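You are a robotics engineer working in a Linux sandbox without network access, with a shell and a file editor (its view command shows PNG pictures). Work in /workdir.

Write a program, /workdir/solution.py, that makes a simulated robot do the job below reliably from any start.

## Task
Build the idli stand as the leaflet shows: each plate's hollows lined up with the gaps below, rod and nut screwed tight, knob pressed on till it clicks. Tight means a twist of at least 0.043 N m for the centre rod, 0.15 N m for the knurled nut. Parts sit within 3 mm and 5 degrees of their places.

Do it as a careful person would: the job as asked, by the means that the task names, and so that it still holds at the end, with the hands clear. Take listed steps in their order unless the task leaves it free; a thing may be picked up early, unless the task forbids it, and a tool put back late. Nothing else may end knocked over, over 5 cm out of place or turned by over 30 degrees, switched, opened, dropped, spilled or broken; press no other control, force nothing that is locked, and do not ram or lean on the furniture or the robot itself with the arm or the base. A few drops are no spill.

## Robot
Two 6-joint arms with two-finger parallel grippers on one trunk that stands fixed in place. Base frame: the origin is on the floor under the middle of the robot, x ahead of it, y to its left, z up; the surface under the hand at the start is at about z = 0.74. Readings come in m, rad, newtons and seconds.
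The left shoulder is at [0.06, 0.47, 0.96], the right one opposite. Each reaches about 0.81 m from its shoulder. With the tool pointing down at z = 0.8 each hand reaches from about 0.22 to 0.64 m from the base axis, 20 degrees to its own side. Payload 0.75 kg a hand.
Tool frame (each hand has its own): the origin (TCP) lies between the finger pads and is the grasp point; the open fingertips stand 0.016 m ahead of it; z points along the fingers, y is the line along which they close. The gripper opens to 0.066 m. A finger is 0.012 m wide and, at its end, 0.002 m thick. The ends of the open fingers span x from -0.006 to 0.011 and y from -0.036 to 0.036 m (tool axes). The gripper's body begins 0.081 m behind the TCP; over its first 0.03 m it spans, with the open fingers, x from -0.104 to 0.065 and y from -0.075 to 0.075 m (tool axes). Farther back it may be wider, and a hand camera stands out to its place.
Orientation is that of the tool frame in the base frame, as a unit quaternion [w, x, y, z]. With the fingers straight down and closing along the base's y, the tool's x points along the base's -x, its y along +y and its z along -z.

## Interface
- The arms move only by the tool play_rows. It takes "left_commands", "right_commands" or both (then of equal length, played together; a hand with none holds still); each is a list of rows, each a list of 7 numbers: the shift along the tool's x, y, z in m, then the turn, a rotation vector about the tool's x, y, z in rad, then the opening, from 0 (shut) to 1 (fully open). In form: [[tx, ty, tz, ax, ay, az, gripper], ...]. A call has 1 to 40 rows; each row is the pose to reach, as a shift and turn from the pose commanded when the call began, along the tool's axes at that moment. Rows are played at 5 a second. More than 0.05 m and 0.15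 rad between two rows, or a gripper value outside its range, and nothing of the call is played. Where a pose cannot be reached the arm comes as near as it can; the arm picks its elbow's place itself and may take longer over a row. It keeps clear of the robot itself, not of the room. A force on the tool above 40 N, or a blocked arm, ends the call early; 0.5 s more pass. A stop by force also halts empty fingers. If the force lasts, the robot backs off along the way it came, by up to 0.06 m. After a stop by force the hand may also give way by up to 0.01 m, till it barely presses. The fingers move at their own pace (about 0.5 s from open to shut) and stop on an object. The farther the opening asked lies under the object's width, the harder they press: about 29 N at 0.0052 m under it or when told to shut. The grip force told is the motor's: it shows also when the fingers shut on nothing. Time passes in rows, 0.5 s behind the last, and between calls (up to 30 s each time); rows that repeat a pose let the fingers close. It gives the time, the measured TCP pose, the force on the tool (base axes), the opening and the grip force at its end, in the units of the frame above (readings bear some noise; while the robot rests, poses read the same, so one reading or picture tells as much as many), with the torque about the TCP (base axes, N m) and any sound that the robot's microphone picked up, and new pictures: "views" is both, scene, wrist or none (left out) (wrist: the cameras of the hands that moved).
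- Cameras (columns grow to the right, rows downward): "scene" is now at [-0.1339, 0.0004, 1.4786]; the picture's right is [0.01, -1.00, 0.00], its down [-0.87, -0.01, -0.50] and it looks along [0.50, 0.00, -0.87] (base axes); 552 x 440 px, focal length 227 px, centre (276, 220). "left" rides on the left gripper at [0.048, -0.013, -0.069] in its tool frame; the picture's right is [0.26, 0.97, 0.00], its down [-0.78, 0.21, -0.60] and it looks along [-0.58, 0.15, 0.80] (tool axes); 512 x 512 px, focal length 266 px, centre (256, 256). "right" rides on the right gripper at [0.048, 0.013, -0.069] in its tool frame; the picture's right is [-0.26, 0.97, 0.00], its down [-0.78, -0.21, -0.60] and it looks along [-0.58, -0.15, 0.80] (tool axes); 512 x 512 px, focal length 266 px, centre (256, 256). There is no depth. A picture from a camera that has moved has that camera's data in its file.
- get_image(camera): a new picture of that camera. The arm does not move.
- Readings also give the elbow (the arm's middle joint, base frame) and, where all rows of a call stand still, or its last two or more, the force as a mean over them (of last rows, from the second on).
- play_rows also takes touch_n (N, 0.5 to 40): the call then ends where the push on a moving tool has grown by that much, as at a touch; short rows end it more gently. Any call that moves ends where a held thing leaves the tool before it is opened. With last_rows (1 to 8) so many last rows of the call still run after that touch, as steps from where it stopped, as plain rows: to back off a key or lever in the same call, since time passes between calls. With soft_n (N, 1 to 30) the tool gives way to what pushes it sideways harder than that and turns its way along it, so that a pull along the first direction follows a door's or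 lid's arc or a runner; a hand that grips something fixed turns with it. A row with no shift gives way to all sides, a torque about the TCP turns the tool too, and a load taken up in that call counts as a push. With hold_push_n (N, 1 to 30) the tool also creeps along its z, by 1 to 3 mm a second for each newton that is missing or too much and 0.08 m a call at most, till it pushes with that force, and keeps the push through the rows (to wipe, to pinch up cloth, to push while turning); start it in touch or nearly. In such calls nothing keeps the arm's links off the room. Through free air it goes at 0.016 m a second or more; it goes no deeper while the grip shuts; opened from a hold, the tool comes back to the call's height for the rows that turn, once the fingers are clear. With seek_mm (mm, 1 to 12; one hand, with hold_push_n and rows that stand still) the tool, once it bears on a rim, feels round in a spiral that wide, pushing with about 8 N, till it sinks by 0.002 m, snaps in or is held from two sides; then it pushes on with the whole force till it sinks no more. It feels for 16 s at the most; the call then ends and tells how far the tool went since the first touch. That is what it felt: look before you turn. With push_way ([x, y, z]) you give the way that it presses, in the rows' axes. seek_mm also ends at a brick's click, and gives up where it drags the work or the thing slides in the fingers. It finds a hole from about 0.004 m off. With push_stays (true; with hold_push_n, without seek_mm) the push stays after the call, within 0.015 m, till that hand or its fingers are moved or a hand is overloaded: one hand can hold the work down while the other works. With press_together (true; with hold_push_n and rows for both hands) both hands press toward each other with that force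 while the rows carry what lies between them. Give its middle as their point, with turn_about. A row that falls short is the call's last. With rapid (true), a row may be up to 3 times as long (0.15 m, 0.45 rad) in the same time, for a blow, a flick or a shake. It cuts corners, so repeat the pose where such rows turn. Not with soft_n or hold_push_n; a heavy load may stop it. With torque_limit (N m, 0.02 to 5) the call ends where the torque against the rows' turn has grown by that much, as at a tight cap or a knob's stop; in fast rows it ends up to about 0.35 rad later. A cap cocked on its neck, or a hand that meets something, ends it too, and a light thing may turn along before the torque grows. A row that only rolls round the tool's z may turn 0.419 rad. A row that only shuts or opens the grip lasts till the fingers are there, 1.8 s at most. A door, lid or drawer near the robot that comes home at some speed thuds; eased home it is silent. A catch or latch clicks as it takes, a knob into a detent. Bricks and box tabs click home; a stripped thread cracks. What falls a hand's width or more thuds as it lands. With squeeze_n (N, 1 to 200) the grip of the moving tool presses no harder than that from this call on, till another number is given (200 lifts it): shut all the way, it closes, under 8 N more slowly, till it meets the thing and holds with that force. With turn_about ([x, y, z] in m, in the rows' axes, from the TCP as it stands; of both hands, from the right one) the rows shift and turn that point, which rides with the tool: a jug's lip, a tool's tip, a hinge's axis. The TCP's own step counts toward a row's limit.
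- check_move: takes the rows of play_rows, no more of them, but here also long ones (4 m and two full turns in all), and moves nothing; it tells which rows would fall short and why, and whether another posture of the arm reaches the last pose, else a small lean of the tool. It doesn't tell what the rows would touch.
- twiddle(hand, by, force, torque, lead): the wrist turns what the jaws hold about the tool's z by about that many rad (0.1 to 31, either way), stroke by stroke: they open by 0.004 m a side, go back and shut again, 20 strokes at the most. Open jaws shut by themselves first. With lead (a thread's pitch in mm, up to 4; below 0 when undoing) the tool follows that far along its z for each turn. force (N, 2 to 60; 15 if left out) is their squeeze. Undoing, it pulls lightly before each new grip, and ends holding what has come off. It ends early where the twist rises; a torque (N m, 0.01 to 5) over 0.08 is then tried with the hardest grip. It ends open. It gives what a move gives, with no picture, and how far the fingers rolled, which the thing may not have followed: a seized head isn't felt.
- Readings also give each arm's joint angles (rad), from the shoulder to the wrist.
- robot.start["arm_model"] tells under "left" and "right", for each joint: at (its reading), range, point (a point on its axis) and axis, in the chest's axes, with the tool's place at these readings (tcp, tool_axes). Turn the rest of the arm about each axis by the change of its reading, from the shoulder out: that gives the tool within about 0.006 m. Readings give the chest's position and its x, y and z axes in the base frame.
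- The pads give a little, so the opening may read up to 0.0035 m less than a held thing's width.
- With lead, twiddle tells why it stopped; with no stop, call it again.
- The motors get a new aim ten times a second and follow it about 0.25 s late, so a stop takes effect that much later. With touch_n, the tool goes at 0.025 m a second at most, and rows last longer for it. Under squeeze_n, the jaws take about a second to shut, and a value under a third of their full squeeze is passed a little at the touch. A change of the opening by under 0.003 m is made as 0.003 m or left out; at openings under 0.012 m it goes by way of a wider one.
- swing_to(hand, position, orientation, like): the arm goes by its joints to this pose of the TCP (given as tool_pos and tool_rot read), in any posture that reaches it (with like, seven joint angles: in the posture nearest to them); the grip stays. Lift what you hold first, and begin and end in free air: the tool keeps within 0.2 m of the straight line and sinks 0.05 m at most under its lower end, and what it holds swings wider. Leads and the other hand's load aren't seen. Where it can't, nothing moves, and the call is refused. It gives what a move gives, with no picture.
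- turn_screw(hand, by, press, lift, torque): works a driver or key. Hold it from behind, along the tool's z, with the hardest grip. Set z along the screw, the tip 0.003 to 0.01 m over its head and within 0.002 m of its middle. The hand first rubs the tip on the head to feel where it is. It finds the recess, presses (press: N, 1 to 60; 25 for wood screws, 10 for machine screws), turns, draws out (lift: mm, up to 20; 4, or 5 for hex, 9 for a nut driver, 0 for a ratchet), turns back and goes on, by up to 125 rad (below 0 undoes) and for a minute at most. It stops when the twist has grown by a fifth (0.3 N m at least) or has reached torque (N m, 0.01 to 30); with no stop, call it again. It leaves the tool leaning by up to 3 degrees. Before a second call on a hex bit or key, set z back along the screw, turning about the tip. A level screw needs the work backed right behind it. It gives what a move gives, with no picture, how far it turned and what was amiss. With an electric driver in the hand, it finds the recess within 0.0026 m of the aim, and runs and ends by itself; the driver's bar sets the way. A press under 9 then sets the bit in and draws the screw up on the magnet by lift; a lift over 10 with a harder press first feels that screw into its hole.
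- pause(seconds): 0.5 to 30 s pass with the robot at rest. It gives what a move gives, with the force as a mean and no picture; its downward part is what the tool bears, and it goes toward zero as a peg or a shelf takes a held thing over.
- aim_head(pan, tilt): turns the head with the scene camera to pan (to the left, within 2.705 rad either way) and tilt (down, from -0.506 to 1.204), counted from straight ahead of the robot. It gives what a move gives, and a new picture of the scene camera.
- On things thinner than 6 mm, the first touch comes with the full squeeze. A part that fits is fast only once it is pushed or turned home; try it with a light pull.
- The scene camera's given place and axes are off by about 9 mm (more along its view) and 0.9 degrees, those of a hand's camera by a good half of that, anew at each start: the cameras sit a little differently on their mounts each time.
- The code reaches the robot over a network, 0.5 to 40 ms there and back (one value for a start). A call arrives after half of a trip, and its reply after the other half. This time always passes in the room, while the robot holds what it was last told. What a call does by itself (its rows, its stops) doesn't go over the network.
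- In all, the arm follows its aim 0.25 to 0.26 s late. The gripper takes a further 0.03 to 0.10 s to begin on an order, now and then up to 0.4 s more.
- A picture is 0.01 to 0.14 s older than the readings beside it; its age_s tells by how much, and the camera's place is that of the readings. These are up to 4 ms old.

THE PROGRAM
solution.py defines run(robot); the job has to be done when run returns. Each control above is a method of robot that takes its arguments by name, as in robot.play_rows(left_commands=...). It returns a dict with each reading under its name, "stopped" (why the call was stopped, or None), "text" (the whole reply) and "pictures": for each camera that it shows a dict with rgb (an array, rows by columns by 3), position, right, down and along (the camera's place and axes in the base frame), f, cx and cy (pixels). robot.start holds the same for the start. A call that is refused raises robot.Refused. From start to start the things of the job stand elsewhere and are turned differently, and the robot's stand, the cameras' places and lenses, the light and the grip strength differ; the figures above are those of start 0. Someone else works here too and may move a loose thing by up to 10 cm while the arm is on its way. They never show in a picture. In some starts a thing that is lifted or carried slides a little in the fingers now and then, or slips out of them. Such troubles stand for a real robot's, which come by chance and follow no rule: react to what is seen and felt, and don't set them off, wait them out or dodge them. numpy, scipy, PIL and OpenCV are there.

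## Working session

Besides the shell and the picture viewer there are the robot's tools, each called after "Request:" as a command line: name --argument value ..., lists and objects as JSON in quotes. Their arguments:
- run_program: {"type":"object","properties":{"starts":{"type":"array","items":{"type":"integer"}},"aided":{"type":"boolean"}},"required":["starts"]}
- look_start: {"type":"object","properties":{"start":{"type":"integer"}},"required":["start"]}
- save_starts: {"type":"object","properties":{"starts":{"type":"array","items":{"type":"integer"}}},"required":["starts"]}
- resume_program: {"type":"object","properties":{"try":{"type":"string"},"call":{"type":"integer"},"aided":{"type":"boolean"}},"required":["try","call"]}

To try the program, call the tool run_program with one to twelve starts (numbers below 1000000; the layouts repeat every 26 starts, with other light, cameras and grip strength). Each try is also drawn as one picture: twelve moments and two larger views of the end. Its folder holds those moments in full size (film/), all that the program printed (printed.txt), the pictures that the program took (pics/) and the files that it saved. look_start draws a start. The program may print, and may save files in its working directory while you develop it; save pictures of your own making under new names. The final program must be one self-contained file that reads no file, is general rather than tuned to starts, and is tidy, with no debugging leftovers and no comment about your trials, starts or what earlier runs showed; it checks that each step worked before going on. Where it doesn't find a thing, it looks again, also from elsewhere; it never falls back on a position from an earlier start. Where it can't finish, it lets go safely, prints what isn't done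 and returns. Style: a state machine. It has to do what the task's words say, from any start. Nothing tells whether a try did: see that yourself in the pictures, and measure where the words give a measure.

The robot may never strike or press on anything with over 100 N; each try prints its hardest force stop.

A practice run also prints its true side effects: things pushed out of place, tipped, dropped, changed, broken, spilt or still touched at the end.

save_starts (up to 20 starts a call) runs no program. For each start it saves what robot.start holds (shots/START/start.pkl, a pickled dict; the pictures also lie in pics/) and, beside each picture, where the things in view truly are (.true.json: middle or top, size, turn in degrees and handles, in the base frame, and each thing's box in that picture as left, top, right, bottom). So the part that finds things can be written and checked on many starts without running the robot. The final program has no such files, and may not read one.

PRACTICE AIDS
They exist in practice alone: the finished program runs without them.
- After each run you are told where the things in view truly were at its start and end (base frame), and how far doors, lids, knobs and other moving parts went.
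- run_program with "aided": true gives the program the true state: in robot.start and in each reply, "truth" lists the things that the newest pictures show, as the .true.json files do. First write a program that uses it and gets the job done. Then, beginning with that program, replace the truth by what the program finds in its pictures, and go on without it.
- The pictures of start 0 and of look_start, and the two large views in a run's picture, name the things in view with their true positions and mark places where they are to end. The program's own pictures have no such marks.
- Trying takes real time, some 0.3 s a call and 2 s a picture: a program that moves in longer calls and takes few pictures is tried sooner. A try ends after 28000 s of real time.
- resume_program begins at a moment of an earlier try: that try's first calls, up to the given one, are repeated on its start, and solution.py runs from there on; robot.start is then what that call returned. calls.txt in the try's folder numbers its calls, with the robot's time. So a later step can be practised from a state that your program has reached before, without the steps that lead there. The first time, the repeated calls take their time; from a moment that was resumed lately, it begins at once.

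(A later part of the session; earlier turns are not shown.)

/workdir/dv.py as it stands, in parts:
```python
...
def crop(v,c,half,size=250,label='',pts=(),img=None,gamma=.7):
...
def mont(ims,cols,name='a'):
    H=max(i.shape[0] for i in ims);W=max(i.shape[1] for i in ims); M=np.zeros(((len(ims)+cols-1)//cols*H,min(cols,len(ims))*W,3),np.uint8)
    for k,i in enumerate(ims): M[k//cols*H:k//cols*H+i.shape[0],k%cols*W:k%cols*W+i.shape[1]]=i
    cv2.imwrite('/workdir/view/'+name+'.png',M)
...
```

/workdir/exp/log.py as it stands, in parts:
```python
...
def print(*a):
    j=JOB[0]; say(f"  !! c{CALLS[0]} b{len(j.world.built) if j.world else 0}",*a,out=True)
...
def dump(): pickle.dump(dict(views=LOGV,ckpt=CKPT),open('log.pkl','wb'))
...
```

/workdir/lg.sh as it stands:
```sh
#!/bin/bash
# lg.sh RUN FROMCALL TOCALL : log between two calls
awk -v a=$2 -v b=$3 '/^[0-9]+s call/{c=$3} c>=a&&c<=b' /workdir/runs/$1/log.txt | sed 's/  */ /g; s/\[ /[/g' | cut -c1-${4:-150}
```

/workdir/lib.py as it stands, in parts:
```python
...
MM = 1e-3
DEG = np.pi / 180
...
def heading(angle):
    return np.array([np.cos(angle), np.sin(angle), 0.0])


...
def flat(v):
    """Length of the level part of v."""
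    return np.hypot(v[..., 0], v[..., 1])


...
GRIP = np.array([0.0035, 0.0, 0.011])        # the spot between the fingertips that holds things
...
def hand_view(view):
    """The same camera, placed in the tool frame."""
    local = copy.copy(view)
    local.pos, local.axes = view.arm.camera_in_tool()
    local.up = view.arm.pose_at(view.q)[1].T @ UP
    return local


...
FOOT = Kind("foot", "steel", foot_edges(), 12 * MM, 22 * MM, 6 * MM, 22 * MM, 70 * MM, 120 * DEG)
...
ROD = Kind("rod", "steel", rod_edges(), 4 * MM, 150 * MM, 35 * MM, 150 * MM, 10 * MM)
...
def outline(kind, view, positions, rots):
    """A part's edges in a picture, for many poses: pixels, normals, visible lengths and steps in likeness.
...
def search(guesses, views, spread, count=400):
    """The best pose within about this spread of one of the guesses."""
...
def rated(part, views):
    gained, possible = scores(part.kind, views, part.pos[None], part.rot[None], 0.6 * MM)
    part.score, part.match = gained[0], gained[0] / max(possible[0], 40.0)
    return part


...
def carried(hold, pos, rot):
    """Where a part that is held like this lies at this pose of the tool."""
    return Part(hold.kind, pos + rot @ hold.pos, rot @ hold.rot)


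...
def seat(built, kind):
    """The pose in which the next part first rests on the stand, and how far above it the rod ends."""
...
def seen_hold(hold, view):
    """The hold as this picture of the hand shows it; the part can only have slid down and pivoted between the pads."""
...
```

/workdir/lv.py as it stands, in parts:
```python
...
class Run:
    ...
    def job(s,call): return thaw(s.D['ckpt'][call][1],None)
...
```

```bash
cd /workdir && cat > th.sh <<'E'
#!/bin/bash
# th.sh RUN : all THREAD blocks, compact
awk '/^[0-9]+s call/{p=($4=="THREAD"); if(p)print "#",$3,"b"$6; next} p&&!/pic|grip/' /workdir/runs/$1/log.txt | sed 's/  */ /g; s/\[ /[/g; s/lower //; s/True/T/; s/False/F/' | cut -c1-${2:-170}
E
chmod +x th.sh; ./th.sh 045_start3 | tail -42; echo; ./th.sh 045_start7 | awk '/b10/,/b11/' | head -30
```

```text
 z974.4 T [-0. -1. -2.5] 984:2/1 980:1/2 977:2/2 976:2/3 975:3/3 972:2/3
 z948.4 T [-0.3 0.1 -0. ] 965:1/0 960:2/2 954:2/3 951:3/2 948:2/3
 z871.4 T [0.6 0.1 -0.6] 924:3/3 898:2/3 874:2/3 871:1/3
 z862.4 F [0.6 0. 5.2] 868:2/3 868:4/6
# 452 b7
 hold [4.4 -0. 12.2] by [-0.1 -0. -0.1] [-0. 1.3 -0. ] m0.42 ERR [1.1 0.6] tt0 z[0.978, 0.993]
 settle [1.7 0.3 -0.5] 0.4deg
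 z971.3 T [-0.7 -0.8 -2.7] 981:3/2 978:2/2 974:1/3 969:-2/2
 z945.3 T [0.1 -0.3 -0.1] 967:2/3 962:4/3 955:3/2 948:1/3 948:3/3 945:2/3
 z881.3 T [-0.4 -0.4 -0.9] 922:4/4 898:5/4 886:5/2 882:3/3 880:3/4
 z872.3 F [0.3 0.7 5.8] 878:4/2 878:6/4 878:8/5 878:10/6
# 501 b8
 hold [5.7 -0. 13.3] by [-0.2 -0. 0.1] [-0.3 -0.1 -0.2] m0.14 ERR [2. 0.4] dy-1 tt0 z[0.97, 0.994]
 settle [-0.9 -0.1 1.4] 0.4deg
 z972.7 T [-0.5 1. -1.4] 978:0/2 977:1/2 975:2/3 971:1/2
 z946.7 F [1. 2.5 19.1] 966:1/1 965:7/5 966:13/7
 z946.7 T [0.3 1. 0.5] 951:4/1 951:6/5 947:4/3
 z897.7 T [-0.1 0.6 -3. ] 920:2/3 900:3/3 898:3/3 895:1/3
 z888.7 F [0.6 1.2 5.8] 895:4/4 894:6/6
# 558 b9
 hold [2.1 -0. 12.1] by [-0. -0. 0.1] [0. -0.7 0. ] m0.43 ERR [1.1 -0. ] tt0 z[0.983, 0.998]
 settle [1.1 0.4 0.5] 0.5deg
 z972.1 T [-0.8 0.4 -0.2] 977:-2/-0 975:-0/1 974:2/4 972:1/3
 z946.1 T [0.3 -0.8 -0.1] 966:1/3 959:1/4 954:2/3 948:2/3 946:1/3
 z910.1 T [0.2 0.3 -0.7] 921:1/3 911:1/3 909:1/3
 z901.1 F [1.1 -0.6 4.8] 906:1/4 906:4/9
# 603 b10
 hold [6.8 -0.1 13.2] by [0.1 -0.1 0. ] [-0.1 0.2 -0. ] m0.15 ERR [1.1 -0.3] dy-0 tt1 z[0.967, 0.993]
 settle [-0.2 -0.3 1.6] 0.3deg
 z973.5 T [-1.5 -0.4 -2. ] 975:-4/0 971:-4/1
 z947.5 T [1.4 1.3 -0.6] 970:0/2 967:3/4 959:1/3 952:0/3 951:4/3 948:3/3 947:3/3
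 z926.5 F [1.7 2.1 3.7] 932:6/4 931:7/4 930:8/6
 z917.5 F [1.7 2.1 12.7]
 !! c627 b10 THREAD: the plate doesn't sit where it belongs
# 655 b10
 hold [6.1 0. 13. ] by [-0.1 0. -0.1] [-0.1 0.1 -0.1] m0.16 ERR [1.7 0. ] dy-0 tt1 z[0.965, 0.99]
 settle [0.2 -0.5 0.8] 0.4deg
 z972.8 T [-1. 0.5 -0.6] 979:-0/-1 978:2/2 972:-1/3
 z946.8 F [1.1 1.5 4.4] 968:1/2 965:4/4 956:1/3 951:2/4 951:4/6
 z946.8 T [-0.8 -1.2 -5.6]
 z925.8 T [-0.6 -0.1 -1.2] 925:-1/1
 z916.8 F [0.1 0.6 5.6] 923:-0/4 923:3/5 922:6/6

# 571 b10
 hold [7. -0. 12.9] by [0. 0. 0.] [0. 0. 0.] m0.00 ERR [-3. -4.2] dy-0 tt1 z[0.96, 0.985]
 settle [-2.7 -0.1 -3.5] 0.5deg
 z973.3 F [1.7 -2.2 10.5] 988:4/-3 984:3/3 984:6/7
 z973.3 T [-0.2 -1.3 -1.1] 972:-3/-1
 z947.3 T [-0.2 -1.3 -0.2] 972:3/4 966:3/3 961:4/4 954:4/3 952:4/4 948:3/3 947:4/4
 z926.3 F [0.2 -2.7 3.5] 932:5/4 930:6/5 930:8/4 930:9/7
 z917.3 F [0.2 -2.7 12.5]
 !! c600 b10 THREAD: the plate doesn't sit where it belongs
# 624 b10
 hold [6.4 -0.1 13.8] by [-0. -0.1 0.1] [0.1 0.1 0.1] m0.00 ERR [-3.2 -5.1] dy-1 tt0 z[0.967, 0.992]
 settle [0. -0.5 0.4] 0.2deg
 z973.6 T [-0. -0.3 -2.8] 982:2/3 978:1/2 974:0/2 971:-1/1
 z947.6 T [-0.5 0. -0.3] 966:0/2 960:-1/2 955:1/2 947:-1/1
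 z926.6 T [-0.2 -0.7 -2.4] 927:1/2 924:-0/2
 z917.6 F [0.4 -1.3 4.7] 922:1/3 922:4/5 922:6/6
# 668 b11
```

```bash
cd /workdir && ./th.sh 045_start8 | awk '/b9/,/b10/' | head -24; ./th.sh 045_start9 | awk '/b3/,/b4/' | head -24;  ./th.sh 045_start19 | awk '/b12/,/b13/' | head -24; ./th.sh 045_start20 | awk '/b10/,/b13/' | head -34
```

```text
# 532 b9
 hold [1.6 0.1 13.7] by [-2.5 0.1 -0.1] [-0.1 -11.6 0. ] m0.59 ERR [0.2 0.1] tt180 z[0.981, 0.996]
 settle [-0.1 0.1 1. ] 0.5deg
 z969.3 T [0.9 1.2 -1.4] 975:-1/-1 968:-4/-2
 z943.3 F [1.7 -0.5 15.6] 967:0/2 964:3/4 960:6/3 959:11/8
 z943.3 F [1.6 -0.5 8.9] 952:9/5 952:11/5 952:13/7
 z943.3 F [1.8 -1.1 8.6]
 z943.3 F [2. -1.3 8.4]
 z943.3 F [1.8 -1. 7. ] 950:13/7
 z943.3 F [1.7 -0.9 6.2]
 z907.3 F [1.7 -0.9 42.2]
 z898.3 F [1.7 -0.9 51.2]
 !! c553 b9 THREAD: the sleeve doesn't sit where it belongs
# 580 b9
 hold [5.1 0. 14. ] by [-0.4 0. -0.1] [0. 0.8 -0. ] m0.43 ERR [0.4 -0.1] tt180 z[0.98, 0.995]
 settle [0.3 -0.5 -0.9] 0.3deg
 z974.0 T [-0.8 -0.2 -3. ] 981:-0/-2 976:-2/3 971:-5/3
 z948.0 T [0.4 -0.2 -1.8] 967:-3/2 963:-1/3 955:-3/3 950:-1/3 946:-2/3
 z912.0 T [0.2 0.4 -0.8] 921:-2/3 911:-1/3
 z903.0 F [0.8 -0.5 4.8] 908:-1/4 908:2/6
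# 617 b10
# 307 b3
 hold [7. 0.2 12. ] by [1.7 0.2 -0.4] [-0. 15.4 -0. ] m0.56 ERR [-5.5 -1.7] tt0 z[0.981, 0.996]
 settle [-0.1 0. -0.4] 0.2deg
 z971.6 T [-0.8 -1.4 -3.6] 980:1/1 977:0/2 974:1/2 973:2/3 968:-1/2
 z945.6 F [-0.6 -1.2 17.5] 964:1/1 963:6/7
 z945.6 F [-0.2 -1.9 17.3] 963:12/12
 z945.6 F [0. -2.2 17.2]
 z945.6 F [0.5 -1. 4.9] 951:5/6 950:7/7
 z945.6 F [0.5 -1. 3.5] 949:8/9
 z945.6 F [0.8 -1.3 2.2] 948:8/9
 z825.6 F [0.8 -1.3 122.2]
 z816.6 F [0.8 -1.3 131.2]
 !! c333 b3 THREAD: the sleeve doesn't sit where it belongs
# 362 b3
 hold [1.2 0.2 13. ] by [-1.5 0.2 0.6] [0.1 -15.4 -0. ] m0.43 ERR [-5.2 -1.8] tt0 z[0.979, 0.995]
 settle [0. -0.5 -0.4] 0.2deg
 z969.5 T [-0.1 1. -0.6] 977:0/2 973:-1/2 971:-0/3 969:-0/3
 z943.5 F [0.5 0.9 19.1] 964:1/4 963:6/9
 z943.5 F [-0.1 0.1 7.5] 952:1/4 951:6/9
 z943.5 F [-0.3 0.2 4.8] 949:6/9 948:7/9
 z943.5 T [-0.3 0.7 -2.4]
 z823.5 T [-0.9 0.7 0. ] 916:-0/2 893:2/4 866:-0/1 841:0/1 824:0/-1
 z814.5 F [-0.1 -0. 6. ] 821:1/-0 821:3/4 821:6/6
# 406 b4
# 800 b12
 hold [4.6 -0.1 13.1] by [-0.5 -0.1 -0.3] [-0. 0.6 0. ] m0.44 ERR [2.2 1.7] tt4 z[0.979, 0.983]
 settle [0.3 -0.2 -2.3] 0.6deg
 z967.1 F [2.3 3. 4.2] 977:1/-2 977:4/2 978:7/3 975:8/4 973:7/4 971:8/4 971:10/6
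 z967.1 F [2.1 2.4 1.3] 969:10/5 969:12/5 968:13/6
 z967.1 T [1.4 0.9 -1.2]
 z946.1 F [2.1 1.9 19.9] 966:17/9
 z946.1 F [1.7 1.3 19.8]
 z946.1 F [2.3 2.5 20.1]
 z946.1 F [2.1 2.4 19.9]
 z946.1 F [1.7 1.4 19.7]
 z946.1 F [2.3 2.1 19.7]
 z948.1 F [2.3 2.1 17.7]
 z939.1 F [2.3 2.1 26.7]
 !! c830 b12 THREAD: the washer is not in the fingers
# 595 b10
 hold [9.5 0.1 14. ] by [-0.7 0.1 -0.1] [-1.1 -0.1 -0.8] m0.06 ERR [2.3 0.6] dy1 tt1 z[0.965, 0.992]
 settle [0.4 -0.2 0.1] 0.4deg
 z976.1 T [0.4 -0.2 0. ] 987:4/1 985:5/2 982:6/2 981:6/3 977:4/3 976:5/3
 z950.1 T [0.3 -0.5 -0.8] 971:6/2 964:5/2 958:5/4 956:6/4 954:6/4 951:5/3 949:5/2
 z929.1 T [0.4 -0.4 0.2] 935:6/3 934:7/3 931:6/3 929:6/3
 z920.1 F [0.8 -1.9 6.3] 927:7/3 927:9/4 927:10/5 926:12/7
# 716 b11
 hold [4.1 -0. 11.9] by [0.1 -0. 0.3] [-0. 2.4 0. ] m0.28 ERR [3. -0.7] tt0 z[0.976, 0.991]
 settle [-0.3 -0.6 0.7] 0.2deg
 z971.6 T [-0.8 -0.5 -0.4] 975:-3/-1 975:-0/4 971:-1/3
 z945.6 T [-0.2 -0.2 -1.1] 966:0/2 959:-1/3 956:2/4 948:-0/3 946:1/3 945:1/3
 z937.6 T [-0.1 0. 0. ] 938:0/3
 z928.6 F [0.2 -0.3 5.8] 935:0/4 934:3/8
# 749 b12
 hold [4.3 0. 12.2] by [0. 0. 0.] [0. 0. 0.] m0.00 ERR [3.6 -0.6] tt14 z[0.978, 0.987]
 settle [0. 0.6 -0.9] 0.2deg
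 z966.2 F [1.7 2.8 0.8] 977:3/0 972:1/3 970:2/3 967:1/6 967:3/7
 z966.2 F [1.6 2.7 0.7] 967:5/7
 z966.2 F [1.4 2.6 0.6] 967:7/6
 z966.2 F [1.7 2.4 0.7] 967:9/9
 z966.2 F [1.7 2.3 0.6]
 z966.2 F [1.9 2.3 0.6] 967:11/12
 !! c772 b12 THREAD: the washer doesn't go over the tip
```

```bash
cd /workdir && cat > thstat.py <<'E'
import re,sys,glob,numpy as np
np.set_printoptions(precision=1,suppress=True)
def vec(s): return np.array([float(x) for x in s.split()])
K=['','','P','S','P','S','P','S','P','S','P','S','W','N','K']
for f in sorted(glob.glob('runs/%s*/log.txt'%sys.argv[1])):
    st=None; out=[]; cur=None; pitch=0; side=''
    for l in open(f):
        m=re.search(r'plan (\w)\w+ .* pitch (\S+)',l)
        if m: side,pitch=m[1],float(m[2])
        m=re.search(r'stand .*ERR \[(.*?)\]',l)
        if m: st=vec(m[1])
        m=re.match(r'\d+s call (\d+) (\w+) built (\d+)',l)
        if m: cur=dict(c=m[1],b=int(m[3]),low=[],side=side,pitch=pitch) if m[2]=='THREAD' else None; out+=[cur]*bool(cur)
        if cur is None: continue
        m=re.search(r'hold \[(.*?)\] by \[(.*?)\] \[(.*?)\] m(\S+)(?: ERR \[(.*?)\].*? tt(\d+))?',l)
        if m: cur.update(by=vec(m[2]),piv=vec(m[3])[1],m=m[4],rel=vec(m[5])-st if m[5] else np.full(2,np.nan),tt=m[6])
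        m=re.search(r'lower z\S+ (\w+) \[(.*?)\]',l)
        if m: cur['low'].append((m[1][0],vec(m[2])))
        if '!!' in l: cur['fail']=l.split(':')[1].strip()[:30]
    print(f.split('/')[1])
    for c in out:
        if not c['low']: continue
        net=c['low'][0][1][:2]-c['rel']
        seq=''.join(x for x,_ in c['low'])
        if len(sys.argv)>2 or seq not in('TTTF','TTF','TTTT','TFF') or abs(c['piv'])>4 or np.hypot(*c['rel'])>2:
            print('  c%s %s %s p%.2f m%s piv%.0f tt%s rel'%(c['c'],K[c['b']],c['side'],c['pitch'],c['m'],c['piv'],c['tt']),c['rel'],'drift',c['low'][0][1][:2],'net %.1f'%np.hypot(*net),seq,c.get('fail',''))
E
python3 thstat.py 045
```

```text
045_start1
045_start16
  c284 S r p0.91 m0.17 piv2 ttNone rel [nan nan] drift [1.2 0.7] net nan TFTTF 
  c542 S r p0.78 m0.34 piv7 ttNone rel [nan nan] drift [-1.   0.9] net nan FFFFFF the sleeve doesn't go over the
  c590 S r p0.78 m0.34 piv2 ttNone rel [nan nan] drift [1.6 2.3] net nan FTFFTTF 
  c765 N r p0.52 m0.26 piv1 ttNone rel [nan nan] drift [1.8 0.8] net nan FFFFFF the nut doesn't go over the ti
  c818 N r p0.52 m0.53 piv0 ttNone rel [nan nan] drift [-0.3  1.5] net nan TFTTF 
  c1034 K r p-1.56 m0.27 piv-1 ttNone rel [nan nan] drift [ 0.5 -0.2] net nan FFTTF 
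045_start19
  c566 S r p-1.04 m0.45 piv2 ttNone rel [nan nan] drift [0.1 0.6] net nan TFTTF 
  c604 P r p0.52 m0.43 piv-0 ttNone rel [nan nan] drift [2.4 3.3] net nan FFTFTTF 
  c756 S r p0.78 m0.35 piv2 ttNone rel [nan nan] drift [ 0.2 -0.1] net nan TFTTF 
  c800 W r p0.65 m0.44 piv1 ttNone rel [nan nan] drift [2.3 3. ] net nan FFTFFFFFFFF the washer is not in the finge
045_start20
  c373 S r p0.78 m0.45 piv5 ttNone rel [nan nan] drift [-0.7 -0.5] net nan TFTTF 
  c497 P l p0.91 m0.16 piv0 ttNone rel [nan nan] drift [-0.4 -0.1] net nan TFTTF 
  c749 W r p0.00 m0.00 piv0 ttNone rel [nan nan] drift [1.7 2.8] net nan FFFFFF the washer doesn't go over the
045_start3
  c501 P r p0.91 m0.14 piv-0 ttNone rel [nan nan] drift [-0.5  1. ] net nan TFTTF 
  c603 P r p0.91 m0.15 piv0 ttNone rel [nan nan] drift [-1.5 -0.4] net nan TTFF the plate doesn't sit where it
  c655 P r p0.91 m0.16 piv0 ttNone rel [nan nan] drift [-1.   0.5] net nan TFTTF 
045_start7
  c453 S r p0.65 m0.25 piv0 ttNone rel [nan nan] drift [-0.8  0. ] net nan TFTTF 
  c492 P r p0.39 m0.46 piv0 ttNone rel [nan nan] drift [0.9 0.3] net nan FTFTTF 
  c571 P l p0.91 m0.00 piv0 ttNone rel [nan nan] drift [ 1.7 -2.2] net nan FTTFF the plate doesn't sit where it
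  c747 N r p0.65 m0.43 piv1 ttNone rel [nan nan] drift [ 0.5 -0. ] net nan TFTTF 
  c865 K r p0.52 m0.37 piv-1 ttNone rel [nan nan] drift [0.7 0.2] net nan FFTTF 
045_start8
  c532 S l p1.17 m0.59 piv-12 ttNone rel [nan nan] drift [0.9 1.2] net nan TFFFFFFFF the sleeve doesn't sit where i
  c873 K r p0.00 m0.30 piv1 ttNone rel [nan nan] drift [0.6 0. ] net nan FTTF 
045_start9
  c307 S l p0.91 m0.56 piv15 ttNone rel [nan nan] drift [-0.8 -1.4] net nan TFFFFFFFF the sleeve doesn't sit where i
  c362 S l p1.17 m0.43 piv-15 ttNone rel [nan nan] drift [-0.1  1. ] net nan TFFFTTF 
  c562 P r p0.52 m0.33 piv0 ttNone rel [nan nan] drift [-0.8 -0.2] net nan TFTTF 
  c608 S r p0.78 m0.34 piv1 ttNone rel [nan nan] drift [1.9 1.1] net nan FTFTTF 
  c728 W r p0.52 m0.57 piv0 ttNone rel [nan nan] drift [0.9 0.2] net nan TFTTF 
  c897 K l p0.91 m0.59 piv-0 ttNone rel [nan nan] drift [ 0.5 -0.1] net nan FTTF 
```

```bash
cd /workdir && sed -i 's/m(\\S+)(?: ERR/m(\\S+)(?:\\s+ERR/' thstat.py && python3 thstat.py 045 | cut -c1-130; python3 thstat.py 045 all | awk '/net/{for(i=1;i<=NF;i++)if($i=="net"){n=int($(i+1)*2)/2; t[n]++; if(substr($(i+2),1,1)=="F"&&$2!="K")f[n]++}} END{for(k in t)print k,t[k],f[k]+0}' | sort -n | tr '\n' ';'
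```

```text
045_start1
045_start16
  c284 S r p0.91 m0.17 piv2 tt1 rel [-0.7  0.8] drift [1.2 0.7] net 1.9 TFTTF 
  c542 S r p0.78 m0.34 piv7 tt3 rel [-0.3 -2.2] drift [-1.   0.9] net 3.2 FFFFFF the sleeve doesn't go over the
  c590 S r p0.78 m0.34 piv2 tt1 rel [-0.4  1. ] drift [1.6 2.3] net 2.4 FTFFTTF 
  c765 N r p0.52 m0.26 piv1 tt3 rel [-3.  -5.5] drift [1.8 0.8] net 7.9 FFFFFF the nut doesn't go over the ti
  c818 N r p0.52 m0.53 piv0 tt0 rel [-0.2 -0.5] drift [-0.3  1.5] net 2.0 TFTTF 
  c1034 K r p-1.56 m0.27 piv-1 tt6 rel [-0.1  1.2] drift [ 0.5 -0.2] net 1.5 FFTTF 
045_start19
  c310 P l p0.91 m0.29 piv-0 tt0 rel [2.5 1.1] drift [-0.6 -0.2] net 3.4 TTTF 
  c566 S r p-1.04 m0.45 piv2 tt179 rel [ 0.5 -0.1] drift [0.1 0.6] net 0.8 TFTTF 
  c604 P r p0.52 m0.43 piv-0 tt0 rel [-0.6 -0.5] drift [2.4 3.3] net 4.8 FFTFTTF 
  c756 S r p0.78 m0.35 piv2 tt1 rel [-0.1 -0.6] drift [ 0.2 -0.1] net 0.6 TFTTF 
  c800 W r p0.65 m0.44 piv1 tt4 rel [0.4 0.1] drift [2.3 3. ] net 3.5 FFTFFFFFFFF the washer is not in the finge
045_start20
  c373 S r p0.78 m0.45 piv5 tt2 rel [0.8 0.2] drift [-0.7 -0.5] net 1.7 TFTTF 
  c497 P l p0.91 m0.16 piv0 tt0 rel [ 0.6 -0.3] drift [-0.4 -0.1] net 1.0 TFTTF 
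  c749 W r p0.00 m0.00 piv0 tt14 rel [-0.3 -0.7] drift [1.7 2.8] net 4.0 FFFFFF the washer doesn't go over the
045_start3
  c501 P r p0.91 m0.14 piv-0 tt0 rel [ 0.8 -0.2] drift [-0.5  1. ] net 1.8 TFTTF 
  c603 P r p0.91 m0.15 piv0 tt1 rel [-0.7 -0.7] drift [-1.5 -0.4] net 0.9 TTFF the plate doesn't sit where it
  c655 P r p0.91 m0.16 piv0 tt1 rel [ 0.4 -0.8] drift [-1.   0.5] net 1.9 TFTTF 
045_start7
  c453 S r p0.65 m0.25 piv0 tt2 rel [-1.3 -0.5] drift [-0.8  0. ] net 0.7 TFTTF 
  c492 P r p0.39 m0.46 piv0 tt0 rel [-1.2 -0.9] drift [0.9 0.3] net 2.4 FTFTTF 
  c571 P l p0.91 m0.00 piv0 tt1 rel [-0.3  0.9] drift [ 1.7 -2.2] net 3.7 FTTFF the plate doesn't sit where it
  c747 N r p0.65 m0.43 piv1 tt0 rel [ 0.9 -0.2] drift [ 0.5 -0. ] net 0.4 TFTTF 
  c865 K r p0.52 m0.37 piv-1 tt0 rel [0.4 0. ] drift [0.7 0.2] net 0.4 FFTTF 
045_start8
  c212 P r p0.91 m0.21 piv0 tt1 rel [1.4 2.2] drift [1.2 1. ] net 1.2 TTTF 
  c532 S l p1.17 m0.59 piv-12 tt180 rel [0.9 0.1] drift [0.9 1.2] net 1.1 TFFFFFFFF the sleeve doesn't sit where i
  c873 K r p0.00 m0.30 piv1 tt0 rel [0.6 0. ] drift [0.6 0. ] net 0.0 FTTF 
045_start9
  c307 S l p0.91 m0.56 piv15 tt0 rel [ 0.4 -1.2] drift [-0.8 -1.4] net 1.2 TFFFFFFFF the sleeve doesn't sit where i
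  c362 S l p1.17 m0.43 piv-15 tt0 rel [-0.4 -0.5] drift [-0.1  1. ] net 1.5 TFFFTTF 
  c562 P r p0.52 m0.33 piv0 tt1 rel [-0.3 -1.1] drift [-0.8 -0.2] net 1.0 TFTTF 
  c608 S r p0.78 m0.34 piv1 tt3 rel [-0.4 -0.1] drift [1.9 1.1] net 2.6 FTFTTF 
  c728 W r p0.52 m0.57 piv0 tt0 rel [1.3 0.1] drift [0.9 0.2] net 0.4 TFTTF 
  c897 K l p0.91 m0.59 piv-0 tt0 rel [0.2 0.5] drift [ 0.5 -0.1] net 0.7 FTTF 
0 8 0;0.5 19 0;1 25 0;1.5 23 0;2 6 2;2.5 1 1;3 2 1;3.5 2 2;4 1 1;4.5 1 1;7.5 1 1;
```

```bash
cd /workdir && ./lg.sh 045_start16 735 790 170; ./lg.sh 045_start16 515 545 170 | grep -v 'lower\|settle'; ./lg.sh 045_start20 725 775 170 | grep -v 'lower\|found'
```

```text
1305s call 745 INSPECT built 13
 pic 89 r
 stand plate [364.1 76.1 909.5] y83 m0.31 ERR [-2.9 0.1] dy-1 tt0 z[0.891, 0.915] mis0.0
1308s call 748 CHOOSE built 13
 plan right nut [510.6 -124.8 759. ] y0 m0.67 pitch 0.52 cost 3.2 
1308s call 748 PICK built 13
 pic 90 r
 saw nut [511. -124.2 759.4] y0 m0.82 ERR [-4. -0.2] tt0 z[0.752, 0.764]
 pic 91 r
 saw nut [510.4 -124.4 759.2] y0 m0.65 ERR [-4.6 -0.4] tt0 z[0.752, 0.764]
 settle [-1. -0.5 -0.7] 0.7deg
 settle [-0.6 0.2 0. ] 0.3deg
 grip 0 z773.1 F[2.1 0.7 4.3] Tz0.19 gap26.2 fg30.7
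1336s call 765 THREAD built 13
 pic 92 r
 hold [4.5 0.6 9.1] by [-2.5 0.6 -2.8] [0.3 1.2 0. ] m0.26 ERR [-5.9 -5.4] tt3 z[0.981, 0.996]
 settle [0.3 0.3 -0.1] 0.2deg
 lower z970.6 False [1.8 0.8 5.2] 978:1/4 976:2/4 976:4/7
 lower z970.6 False [2.1 0.9 4.6] 975:5/9
 lower z970.6 False [2.4 1.3 3.5] 974:6/6 974:8/5 974:10/9
 lower z970.6 False [2.4 1. 3.2] 974:12/6
 lower z970.6 False [2.6 1. 3.3]
 lower z970.6 False [2.5 0.9 3.3]
 !! c786 b13 THREAD: the nut doesn't go over the tip
1368s call 786 RECOVER built 13
1369s call 787 SET_DOWN built 13
 pic 93 r
 hold [3.5 0.9 9.3] by [-1. 0.3 0.2] [-0.2 6.4 -0. ] m0.57 ERR [-1.4 -3.6] tt4 z[0.791, 0.806]
 settle [-0. -0.5 1.7] 0.2deg
 lower z767.0 False [1.2 0.2 4.5] 772:2/1 771:4/4 772:7/6
 grip 42 z772.6 F[-6.4 -2.3 0.7] Tz-0.05 gap42.0 fg0.1
956s call 529 INSPECT built 9
 pic 66 r
 stand plate [362.2 74.5 881.3] y23 m0.39 ERR [-2.8 0.5] dy-0 tt0 z[0.863, 0.887] mis-0.2
960s call 532 CHOOSE built 9
 plan right sleeve [519.4 -184.9 759.4] y0 m0.00 pitch 0.78 cost 4.4 
960s call 532 PICK built 9
 pic 67 r
 saw sleeve [521.3 -183. 759.4] y0 m0.42 ERR [-4.7 -0. ] tt0 z[0.752, 0.767]
 pic 68 r
 saw sleeve [521.1 -183.2 759.4] y0 m0.38 ERR [-4.9 -0.2] tt0 z[0.752, 0.767]
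 grip 0 z770.9 F[-1.6 -0.3 2.3] Tz0.03 gap14.9 fg31.0
984s call 542 THREAD built 9
 pic 69 r
 hold [4.2 0.2 11.4] by [0.3 0.2 -0.9] [-0.2 7. -0. ] m0.34 ERR [-3.1 -1.7] tt3 z[0.977, 0.993]
 !! c565 b9 THREAD: the sleeve doesn't go over the tip
1314s call 737 INSPECT built 12
 pic 99 r
 stand plate [424.9 -148.9 909.3] y89 m0.31 ERR [3.9 0.1] dy0 tt0 z[0.891, 0.915] mis0.0
1320s call 740 CHOOSE built 12
 plan right washer [539.6 -235.2 763.1] y-0 m0.73 pitch 0.00 cost 0.9 
1320s call 740 PICK built 12
 pic 100 r
 saw washer [539.6 -235.2 763. ] y-0 m0.82 ERR [2.6 -0.2] tt0 z[0.762, 0.764]
 pic 101 r
 saw washer [539.7 -235.2 763.3] y0 m0.76 ERR [2.7 -0.2] tt0 z[0.762, 0.764]
 settle [0.2 -1.4 1.4] 0.3deg
 settle [0.4 -0.1 -0.6] 0.3deg
 grip 0 z775.5 F[1.9 1. 2.4] Tz0.02 gap20.1 fg33.3
1340s call 749 THREAD built 12
 pic 102 r
 hold [4.3 0. 12.2] by [0. 0. 0.] [0. 0. 0.] m0.00 ERR [3.6 -0.6] tt14 z[0.978, 0.987]
 settle [0. 0.6 -0.9] 0.2deg
 !! c772 b12 THREAD: the washer doesn't go over the tip
1375s call 772 RECOVER built 12
 grip 23 z967.1 F[-3.8 -3.1 -1. ] Tz-0.04 gap23.1 fg0.1
1379s call 775 SURVEY built 12
 pic 103 r
 pic 104 r
 pic 105 r
 pic 106 r
 pic 107 r
 pic 108 r
 pic 109 r
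 pic 110 r
 pic 111 l
 pic 112 l
 pic 113 l
 pic 114 l
 pic 115 l
 pic 116 l
 pic 117 l
 pic 118 l
```

```bash
cd /workdir && cat src/30_calib.py | sed -n 1,60p; grep -n "def hand_view" -A14 src/*.py | head -30; cat > t1.py <<'E'
from lv import *
ims=[]
for run,n in [('045_start16',92),('045_start16',69),('045_start20',102),('045_start9',None),('045_start8',None),('045_start1',29)]:
    R=Run(run)
    if n is None:
        c={'045_start9':307,'045_start8':532}[run]; n=[e['n'] for e in R.E if e['call']>=c and e['state']=='thread'][0]
    v=R[n]; h=v.job.hold; p=carried(h,*v.tool)
    ims.append(crop(v,v.tool[0]+v.tool[1]@GRIP,.035,400,f'{run} {n}',[]))
mont(ims,3)
E
OMP_NUM_THREADS=1 python3 t1.py
```

```text
# ------------------------------------------------------------- calibration

TABLE_Z, BOARD_Z = 0.740, 0.752
FELT_HALF = np.array([0.1655, 0.4255])
FELT_COLOUR = np.array([50.0, 76.0, 57.0])
PARKED = np.array([-0.15, -0.6, 2.0, 0.0, 1.5, 0.0])
SURVEY = np.array([[-0.57, 0.21, 1.34, 0.73, 1.83, 0.60], [0.37, 0.50, 0.75, 0.53, 1.93, 0.50],
                   [0.83, 0.23, 1.24, -0.06, 1.26, 2.20], [0.67, -0.07, 1.80, 0.50, 1.59, 1.00],
                   [0.82, 0.22, 1.35, -0.60, 1.18, -1.00], [0.55, 0.47, 0.95, -0.69, 1.91, -1.67],
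                   [0.03, 0.23, 1.24, -0.03, 1.19, -2.20], [0.27, 0.36, 1.11, -0.61, 1.65, -0.92]])


def greenness(rgb):
    return (rgb[..., 1] - rgb[..., 0]) / (rgb[..., 1] + rgb[..., 0] + 10)


def colour_gains(views, board):
    """Factors that give the felt its true colour in the pictures of one camera."""
    grid = np.mgrid[-0.8:0.81:0.05, -0.9:0.91:0.025].reshape(2, -1).T * FELT_HALF
    points = at_height(board, BOARD_Z) + grid @ rot_z(board[2]).T[:2]
    colours = np.vstack([sample(view.rgb, view.project(points))[view.shows(points)] for view in views]).astype(float)
    colours = colours[colours.sum(1) > 0.5 * np.median(colours.sum(1))]
    green = greenness(colours)
    return FELT_COLOUR / np.median(colours[green > np.median(green)], axis=0)


def felt_edges(rgb):
    """Pixels where the green felt ends on wood."""
    smooth = cv2.GaussianBlur(rgb, (0, 0), 0.8)
    green = greenness(smooth)
    mask = cv2.morphologyEx((green > 0.02).astype(np.uint8), cv2.MORPH_OPEN, np.ones((3, 3), np.uint8))
    outlines = [c[:, 0] for c in cv2.findContours(mask, cv2.RETR_EXTERNAL, cv2.CHAIN_APPROX_NONE)[0] if len(c) > 60]
    if not outlines:
        return np.zeros((0, 2))
    pixels = np.concatenate(outlines)[::4] + 0.5
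    soft = cv2.GaussianBlur(green, (0, 0), 1.5)
    normals = -unit(sample(np.dstack(np.gradient(soft)[::-1]), pixels))
    across = pixels[:, None] + normals[:, None] * np.arange(-4, 5)[:, None]
    shade = sample(green, across)
    good = ((shade[:, 0] > 0.06) & (shade[:, -1] < -0.06) & (sample(smooth.sum(2), across).min(1) > 70)
            & (pixels.min(1) > 6) & np.all(pixels < np.array(rgb.shape[1::-1]) - 6, axis=1))
    offsets, _ = rising_edges(smooth[..., 0] - smooth[..., 1], pixels, normals, 2.5)
    return (pixels + normals * offsets[:, None])[good]


def felt_misses(view, pixels, board):
    """How far, in pixels, each point lies from the nearest of the felt's four edges."""
    rays, axes, middle = view.rays(pixels), rot_z(board[2]).T, at_height(board, BOARD_Z)
    planes = np.array([np.cross(middle + sign * FELT_HALF[k] * axes[k] - view.pos, axes[1 - k])
                       for k in (0, 1) for sign in (-1, 1)])
    misses = rays @ planes.T * view.f / flat(planes @ view.axes.T)
    return misses[np.arange(len(rays)), np.abs(misses).argmin(1)]


def find_board(view):
    """The board's rough place (x, y, turn) in the scene picture; None if it doesn't show."""
    smooth = cv2.GaussianBlur(view.rgb.astype(np.float32), (0, 0), 0.8)
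    mask = (greenness(smooth) > 0.08) & (smooth[..., 1] > 1.08 * smooth[..., 2])
    points = view.at_level(np.argwhere(ndimage.binary_opening(mask))[:, ::-1] + 0.5, BOARD_Z)
    points = points[(np.abs(points[:, 0] - 0.5) < 0.35) & (np.abs(points[:, 1]) < 0.7)]
src/30_calib.py:70:def hand_view(view):
src/30_calib.py-71-    """The same camera, placed in the tool frame."""
src/30_calib.py-72-    local = copy.copy(view)
src/30_calib.py-73-    local.pos, local.axes = view.arm.camera_in_tool()
src/30_calib.py-74-    local.up = view.arm.pose_at(view.q)[1].T @ UP
src/30_calib.py-75-    return local
src/30_calib.py-76-
src/30_calib.py-77-
src/30_calib.py-78-def finger_mask(view, gap=FULL_OPENING):
src/30_calib.py-79-    """The pixels that the fingers cover."""
src/30_calib.py-80-    mask = np.zeros(view.rgb.shape[:2], np.uint8)
src/30_calib.py-81-    for side in (-1, 1):
src/30_calib.py-82-        corners = (np.vstack([FINGER_TIP, FINGER_TIP + FINGER_BACK * 0.092]) - [0, (FULL_OPENING - gap) / 2, 0]) * [1, side, 1]
src/30_calib.py-83-        cv2.fillConvexPoly(mask, cv2.convexHull(hand_view(view).project(corners).astype(np.int32)), 1)
src/30_calib.py-84-    return ndimage.binary_dilation(mask, iterations=5)
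```

View /workdir/view/a.png

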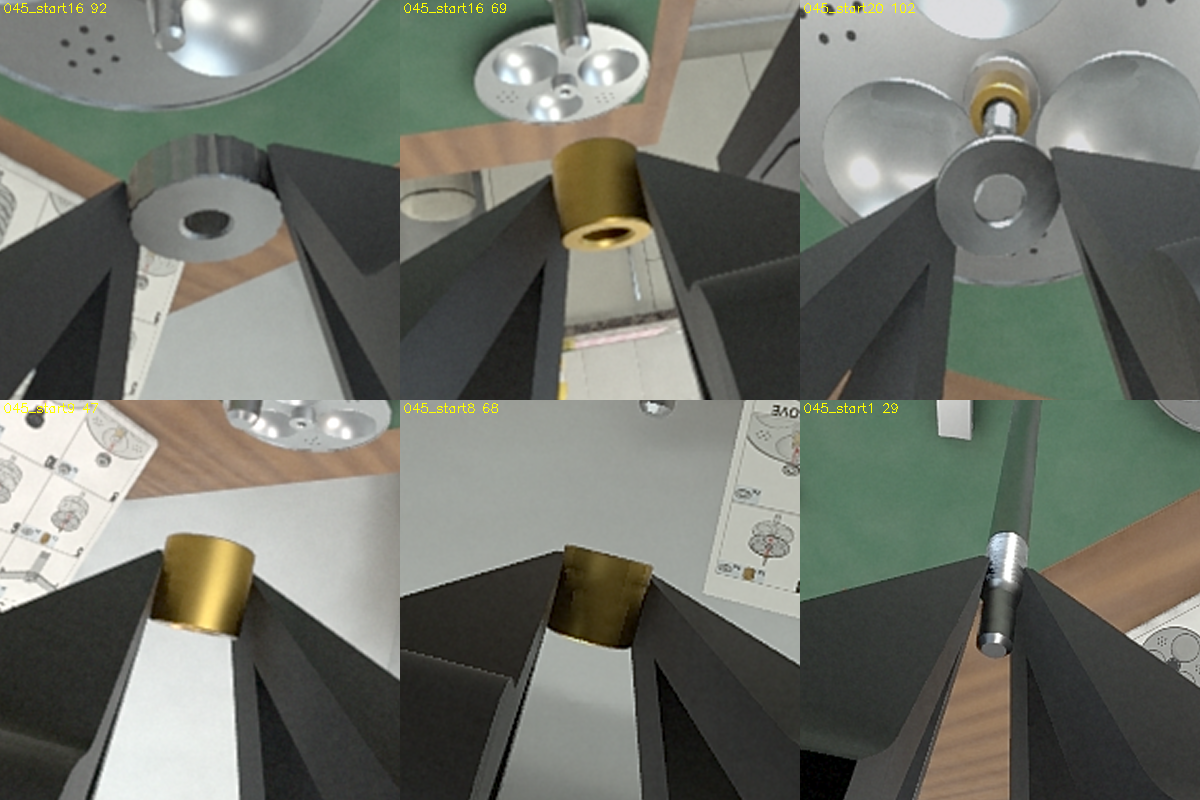

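```bash
cd /workdir && cat > t1.py <<'E'
from lv import *
ims=[]
def ov(v,h,lab):
    hv=hand_view(v); px,n,L,st=outline(h.kind,hv,h.pos[None],h.rot[None]); px,L,st=px[0],L[0],st[0]
    rated(h,[hv])
    return crop(v,v.tool[0]+v.tool[1]@GRIP,.028,300,f'{lab} {h.pos/MM} {h.match:.2f}',[px[(L>0)&(abs(st)>.5)],px[(L>0)&(abs(st)<=.5)]])
np.set_printoptions(precision=1)
for run,n in [('045_start16',92),('045_start16',93),('045_start16',69),('045_start20',102),('045_start9',47),('045_start8',68)]:
    R=Run(run); v=R[n]; h=v.job.hold
    ims+= [ov(v,h,'prior'),ov(v,seen_hold(h,v),'est')]
    print(run,n,v.q,[ (t['name'],t['centre'],t['tilt'],t['foot_top_z']) for t in v.e['truth'] if h.kind.name in t['name'] and t['centre'][2]>.79][:1],carried(h,*v.tool).pos/MM)
mont(ims,4)
E
OMP_NUM_THREADS=1 python3 t1.py
```

```text
045_start16 92 [ 1.1  0.6  0.9 -0.   1.1 -0. ] [('knurled nut', [0.366, 0.083, 0.988], 3, [0.981, 0.996])] [360.4  76.7 989.4]
045_start16 93 [ 0.4  0.8  1.2  0.3  1.4 -2.3] [('knurled nut', [0.459, -0.229, 0.799], 4, [0.791, 0.806])] [ 458.6 -232.8  802.4]
045_start16 69 [ 0.9  0.6  1.   0.6  1.  -1.1] [('spacer sleeve', [0.365, 0.074, 0.867], 0, [0.859, 0.874])] [361.9  75.2 984.8]
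045_start20 102 [ 0.7  0.5  1.1 -0.   1.6  0. ] [('wide washer', [0.418, -0.148, 0.983], 14, [0.978, 0.987])] [ 421.6 -148.6  981.2]
045_start9 47 [ 1.2  0.7  1.  -0.8  1.7  1.8] [('spacer sleeve', [0.375, 0.067, 0.988], 0, [0.981, 0.996])] [370.7  65.9 987.9]
045_start8 68 [ 1.3  0.8  0.9 -1.2  0.9  1.5] [('spacer sleeve', [0.421, -0.125, 0.989], 180, [0.981, 0.996])] [ 420.3 -124.8  987.9]
```

View /workdir/view/a.png

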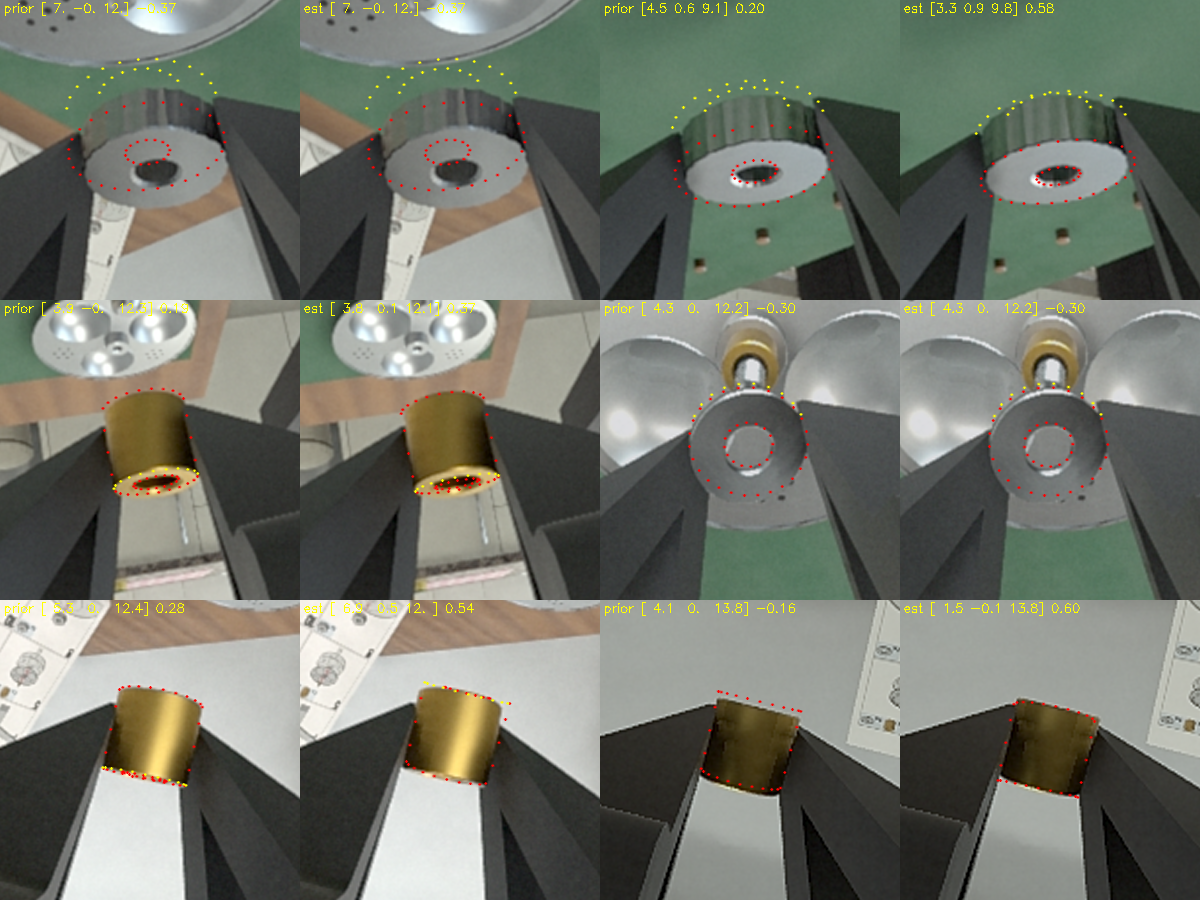

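```bash
cd /workdir
cat > mkhold.py <<'E'
from lv import *
import re
out=[]
for d in sorted(glob.glob('runs/03[58]_*')+glob.glob('runs/04[5-9]_*')+glob.glob('runs/0[5-9]*_*')):
    run=d.split('/')[1]
    try: R=Run(run)
    except Exception as e: print(run,e); continue
    st=None; pic=None; seen=0
    for l in open(d+'/log.txt'):
        m=re.search(r'stand .*ERR \[(.*?)\]',l)
        if m: st=np.array([float(x) for x in m[1].split()])
        m=re.match(r'\s+pic (\d+)',l)
        if m: pic=int(m[1])
        if l.startswith('    hold') and pic<len(R.E) and seen<45:
            try: v=R[pic]
            except Exception as e: print(run,pic,repr(e)); break
            h=v.job.hold; p=carried(h,*v.tool); seen+=1
            T=[t for t in v.e['truth'] or [] if h.kind.name in t['name'] and not (h.kind is ROD and 'board' in t['name'])]
            if not T: continue
            def c(t): return np.array(t['centre'])+(.0135*heading((t['yaw']+90)*DEG) if h.kind is FOOT else 0)
            t=min(T,key=lambda t:np.linalg.norm(c(t)-p.pos))
            if flat(c(t)-p.pos)>.03 or t['foot_top_z'][0]<.765: continue
            out.append(dict(run=run,n=pic,kind=h.kind.name,state=v.e['state'],off=st,true=c(t),tilt=t['tilt'],z=t['foot_top_z']))
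pickle.dump(out,open('holds.pkl','wb'))
import collections; print(collections.Counter((o['kind'],o['state']) for o in out))
E
OMP_NUM_THREADS=1 python3 mkhold.py
```

```text
035_start3 [Errno 2] No such file or directory: '/workdir/runs/035_start3/log.pkl'
038_start7 [Errno 2] No such file or directory: '/workdir/runs/038_start7/log.pkl'
038_start8 [Errno 2] No such file or directory: '/workdir/runs/038_start8/log.pkl'
038_start9 [Errno 2] No such file or directory: '/workdir/runs/038_start9/log.pkl'
Counter({('sleeve', 'thread'): 88, ('plate', 'thread'): 83, ('plate', 'set_down'): 54, ('sleeve', 'set_down'): 39, ('rod', 'plant_rod'): 28, ('foot', 'set_down'): 22, ('washer', 'thread'): 12, ('nut', 'thread'): 11, ('knob', 'thread'): 10, ('nut', 'set_down'): 3, ('knob', 'set_down'): 2, ('rod', 'set_down'): 1})
```

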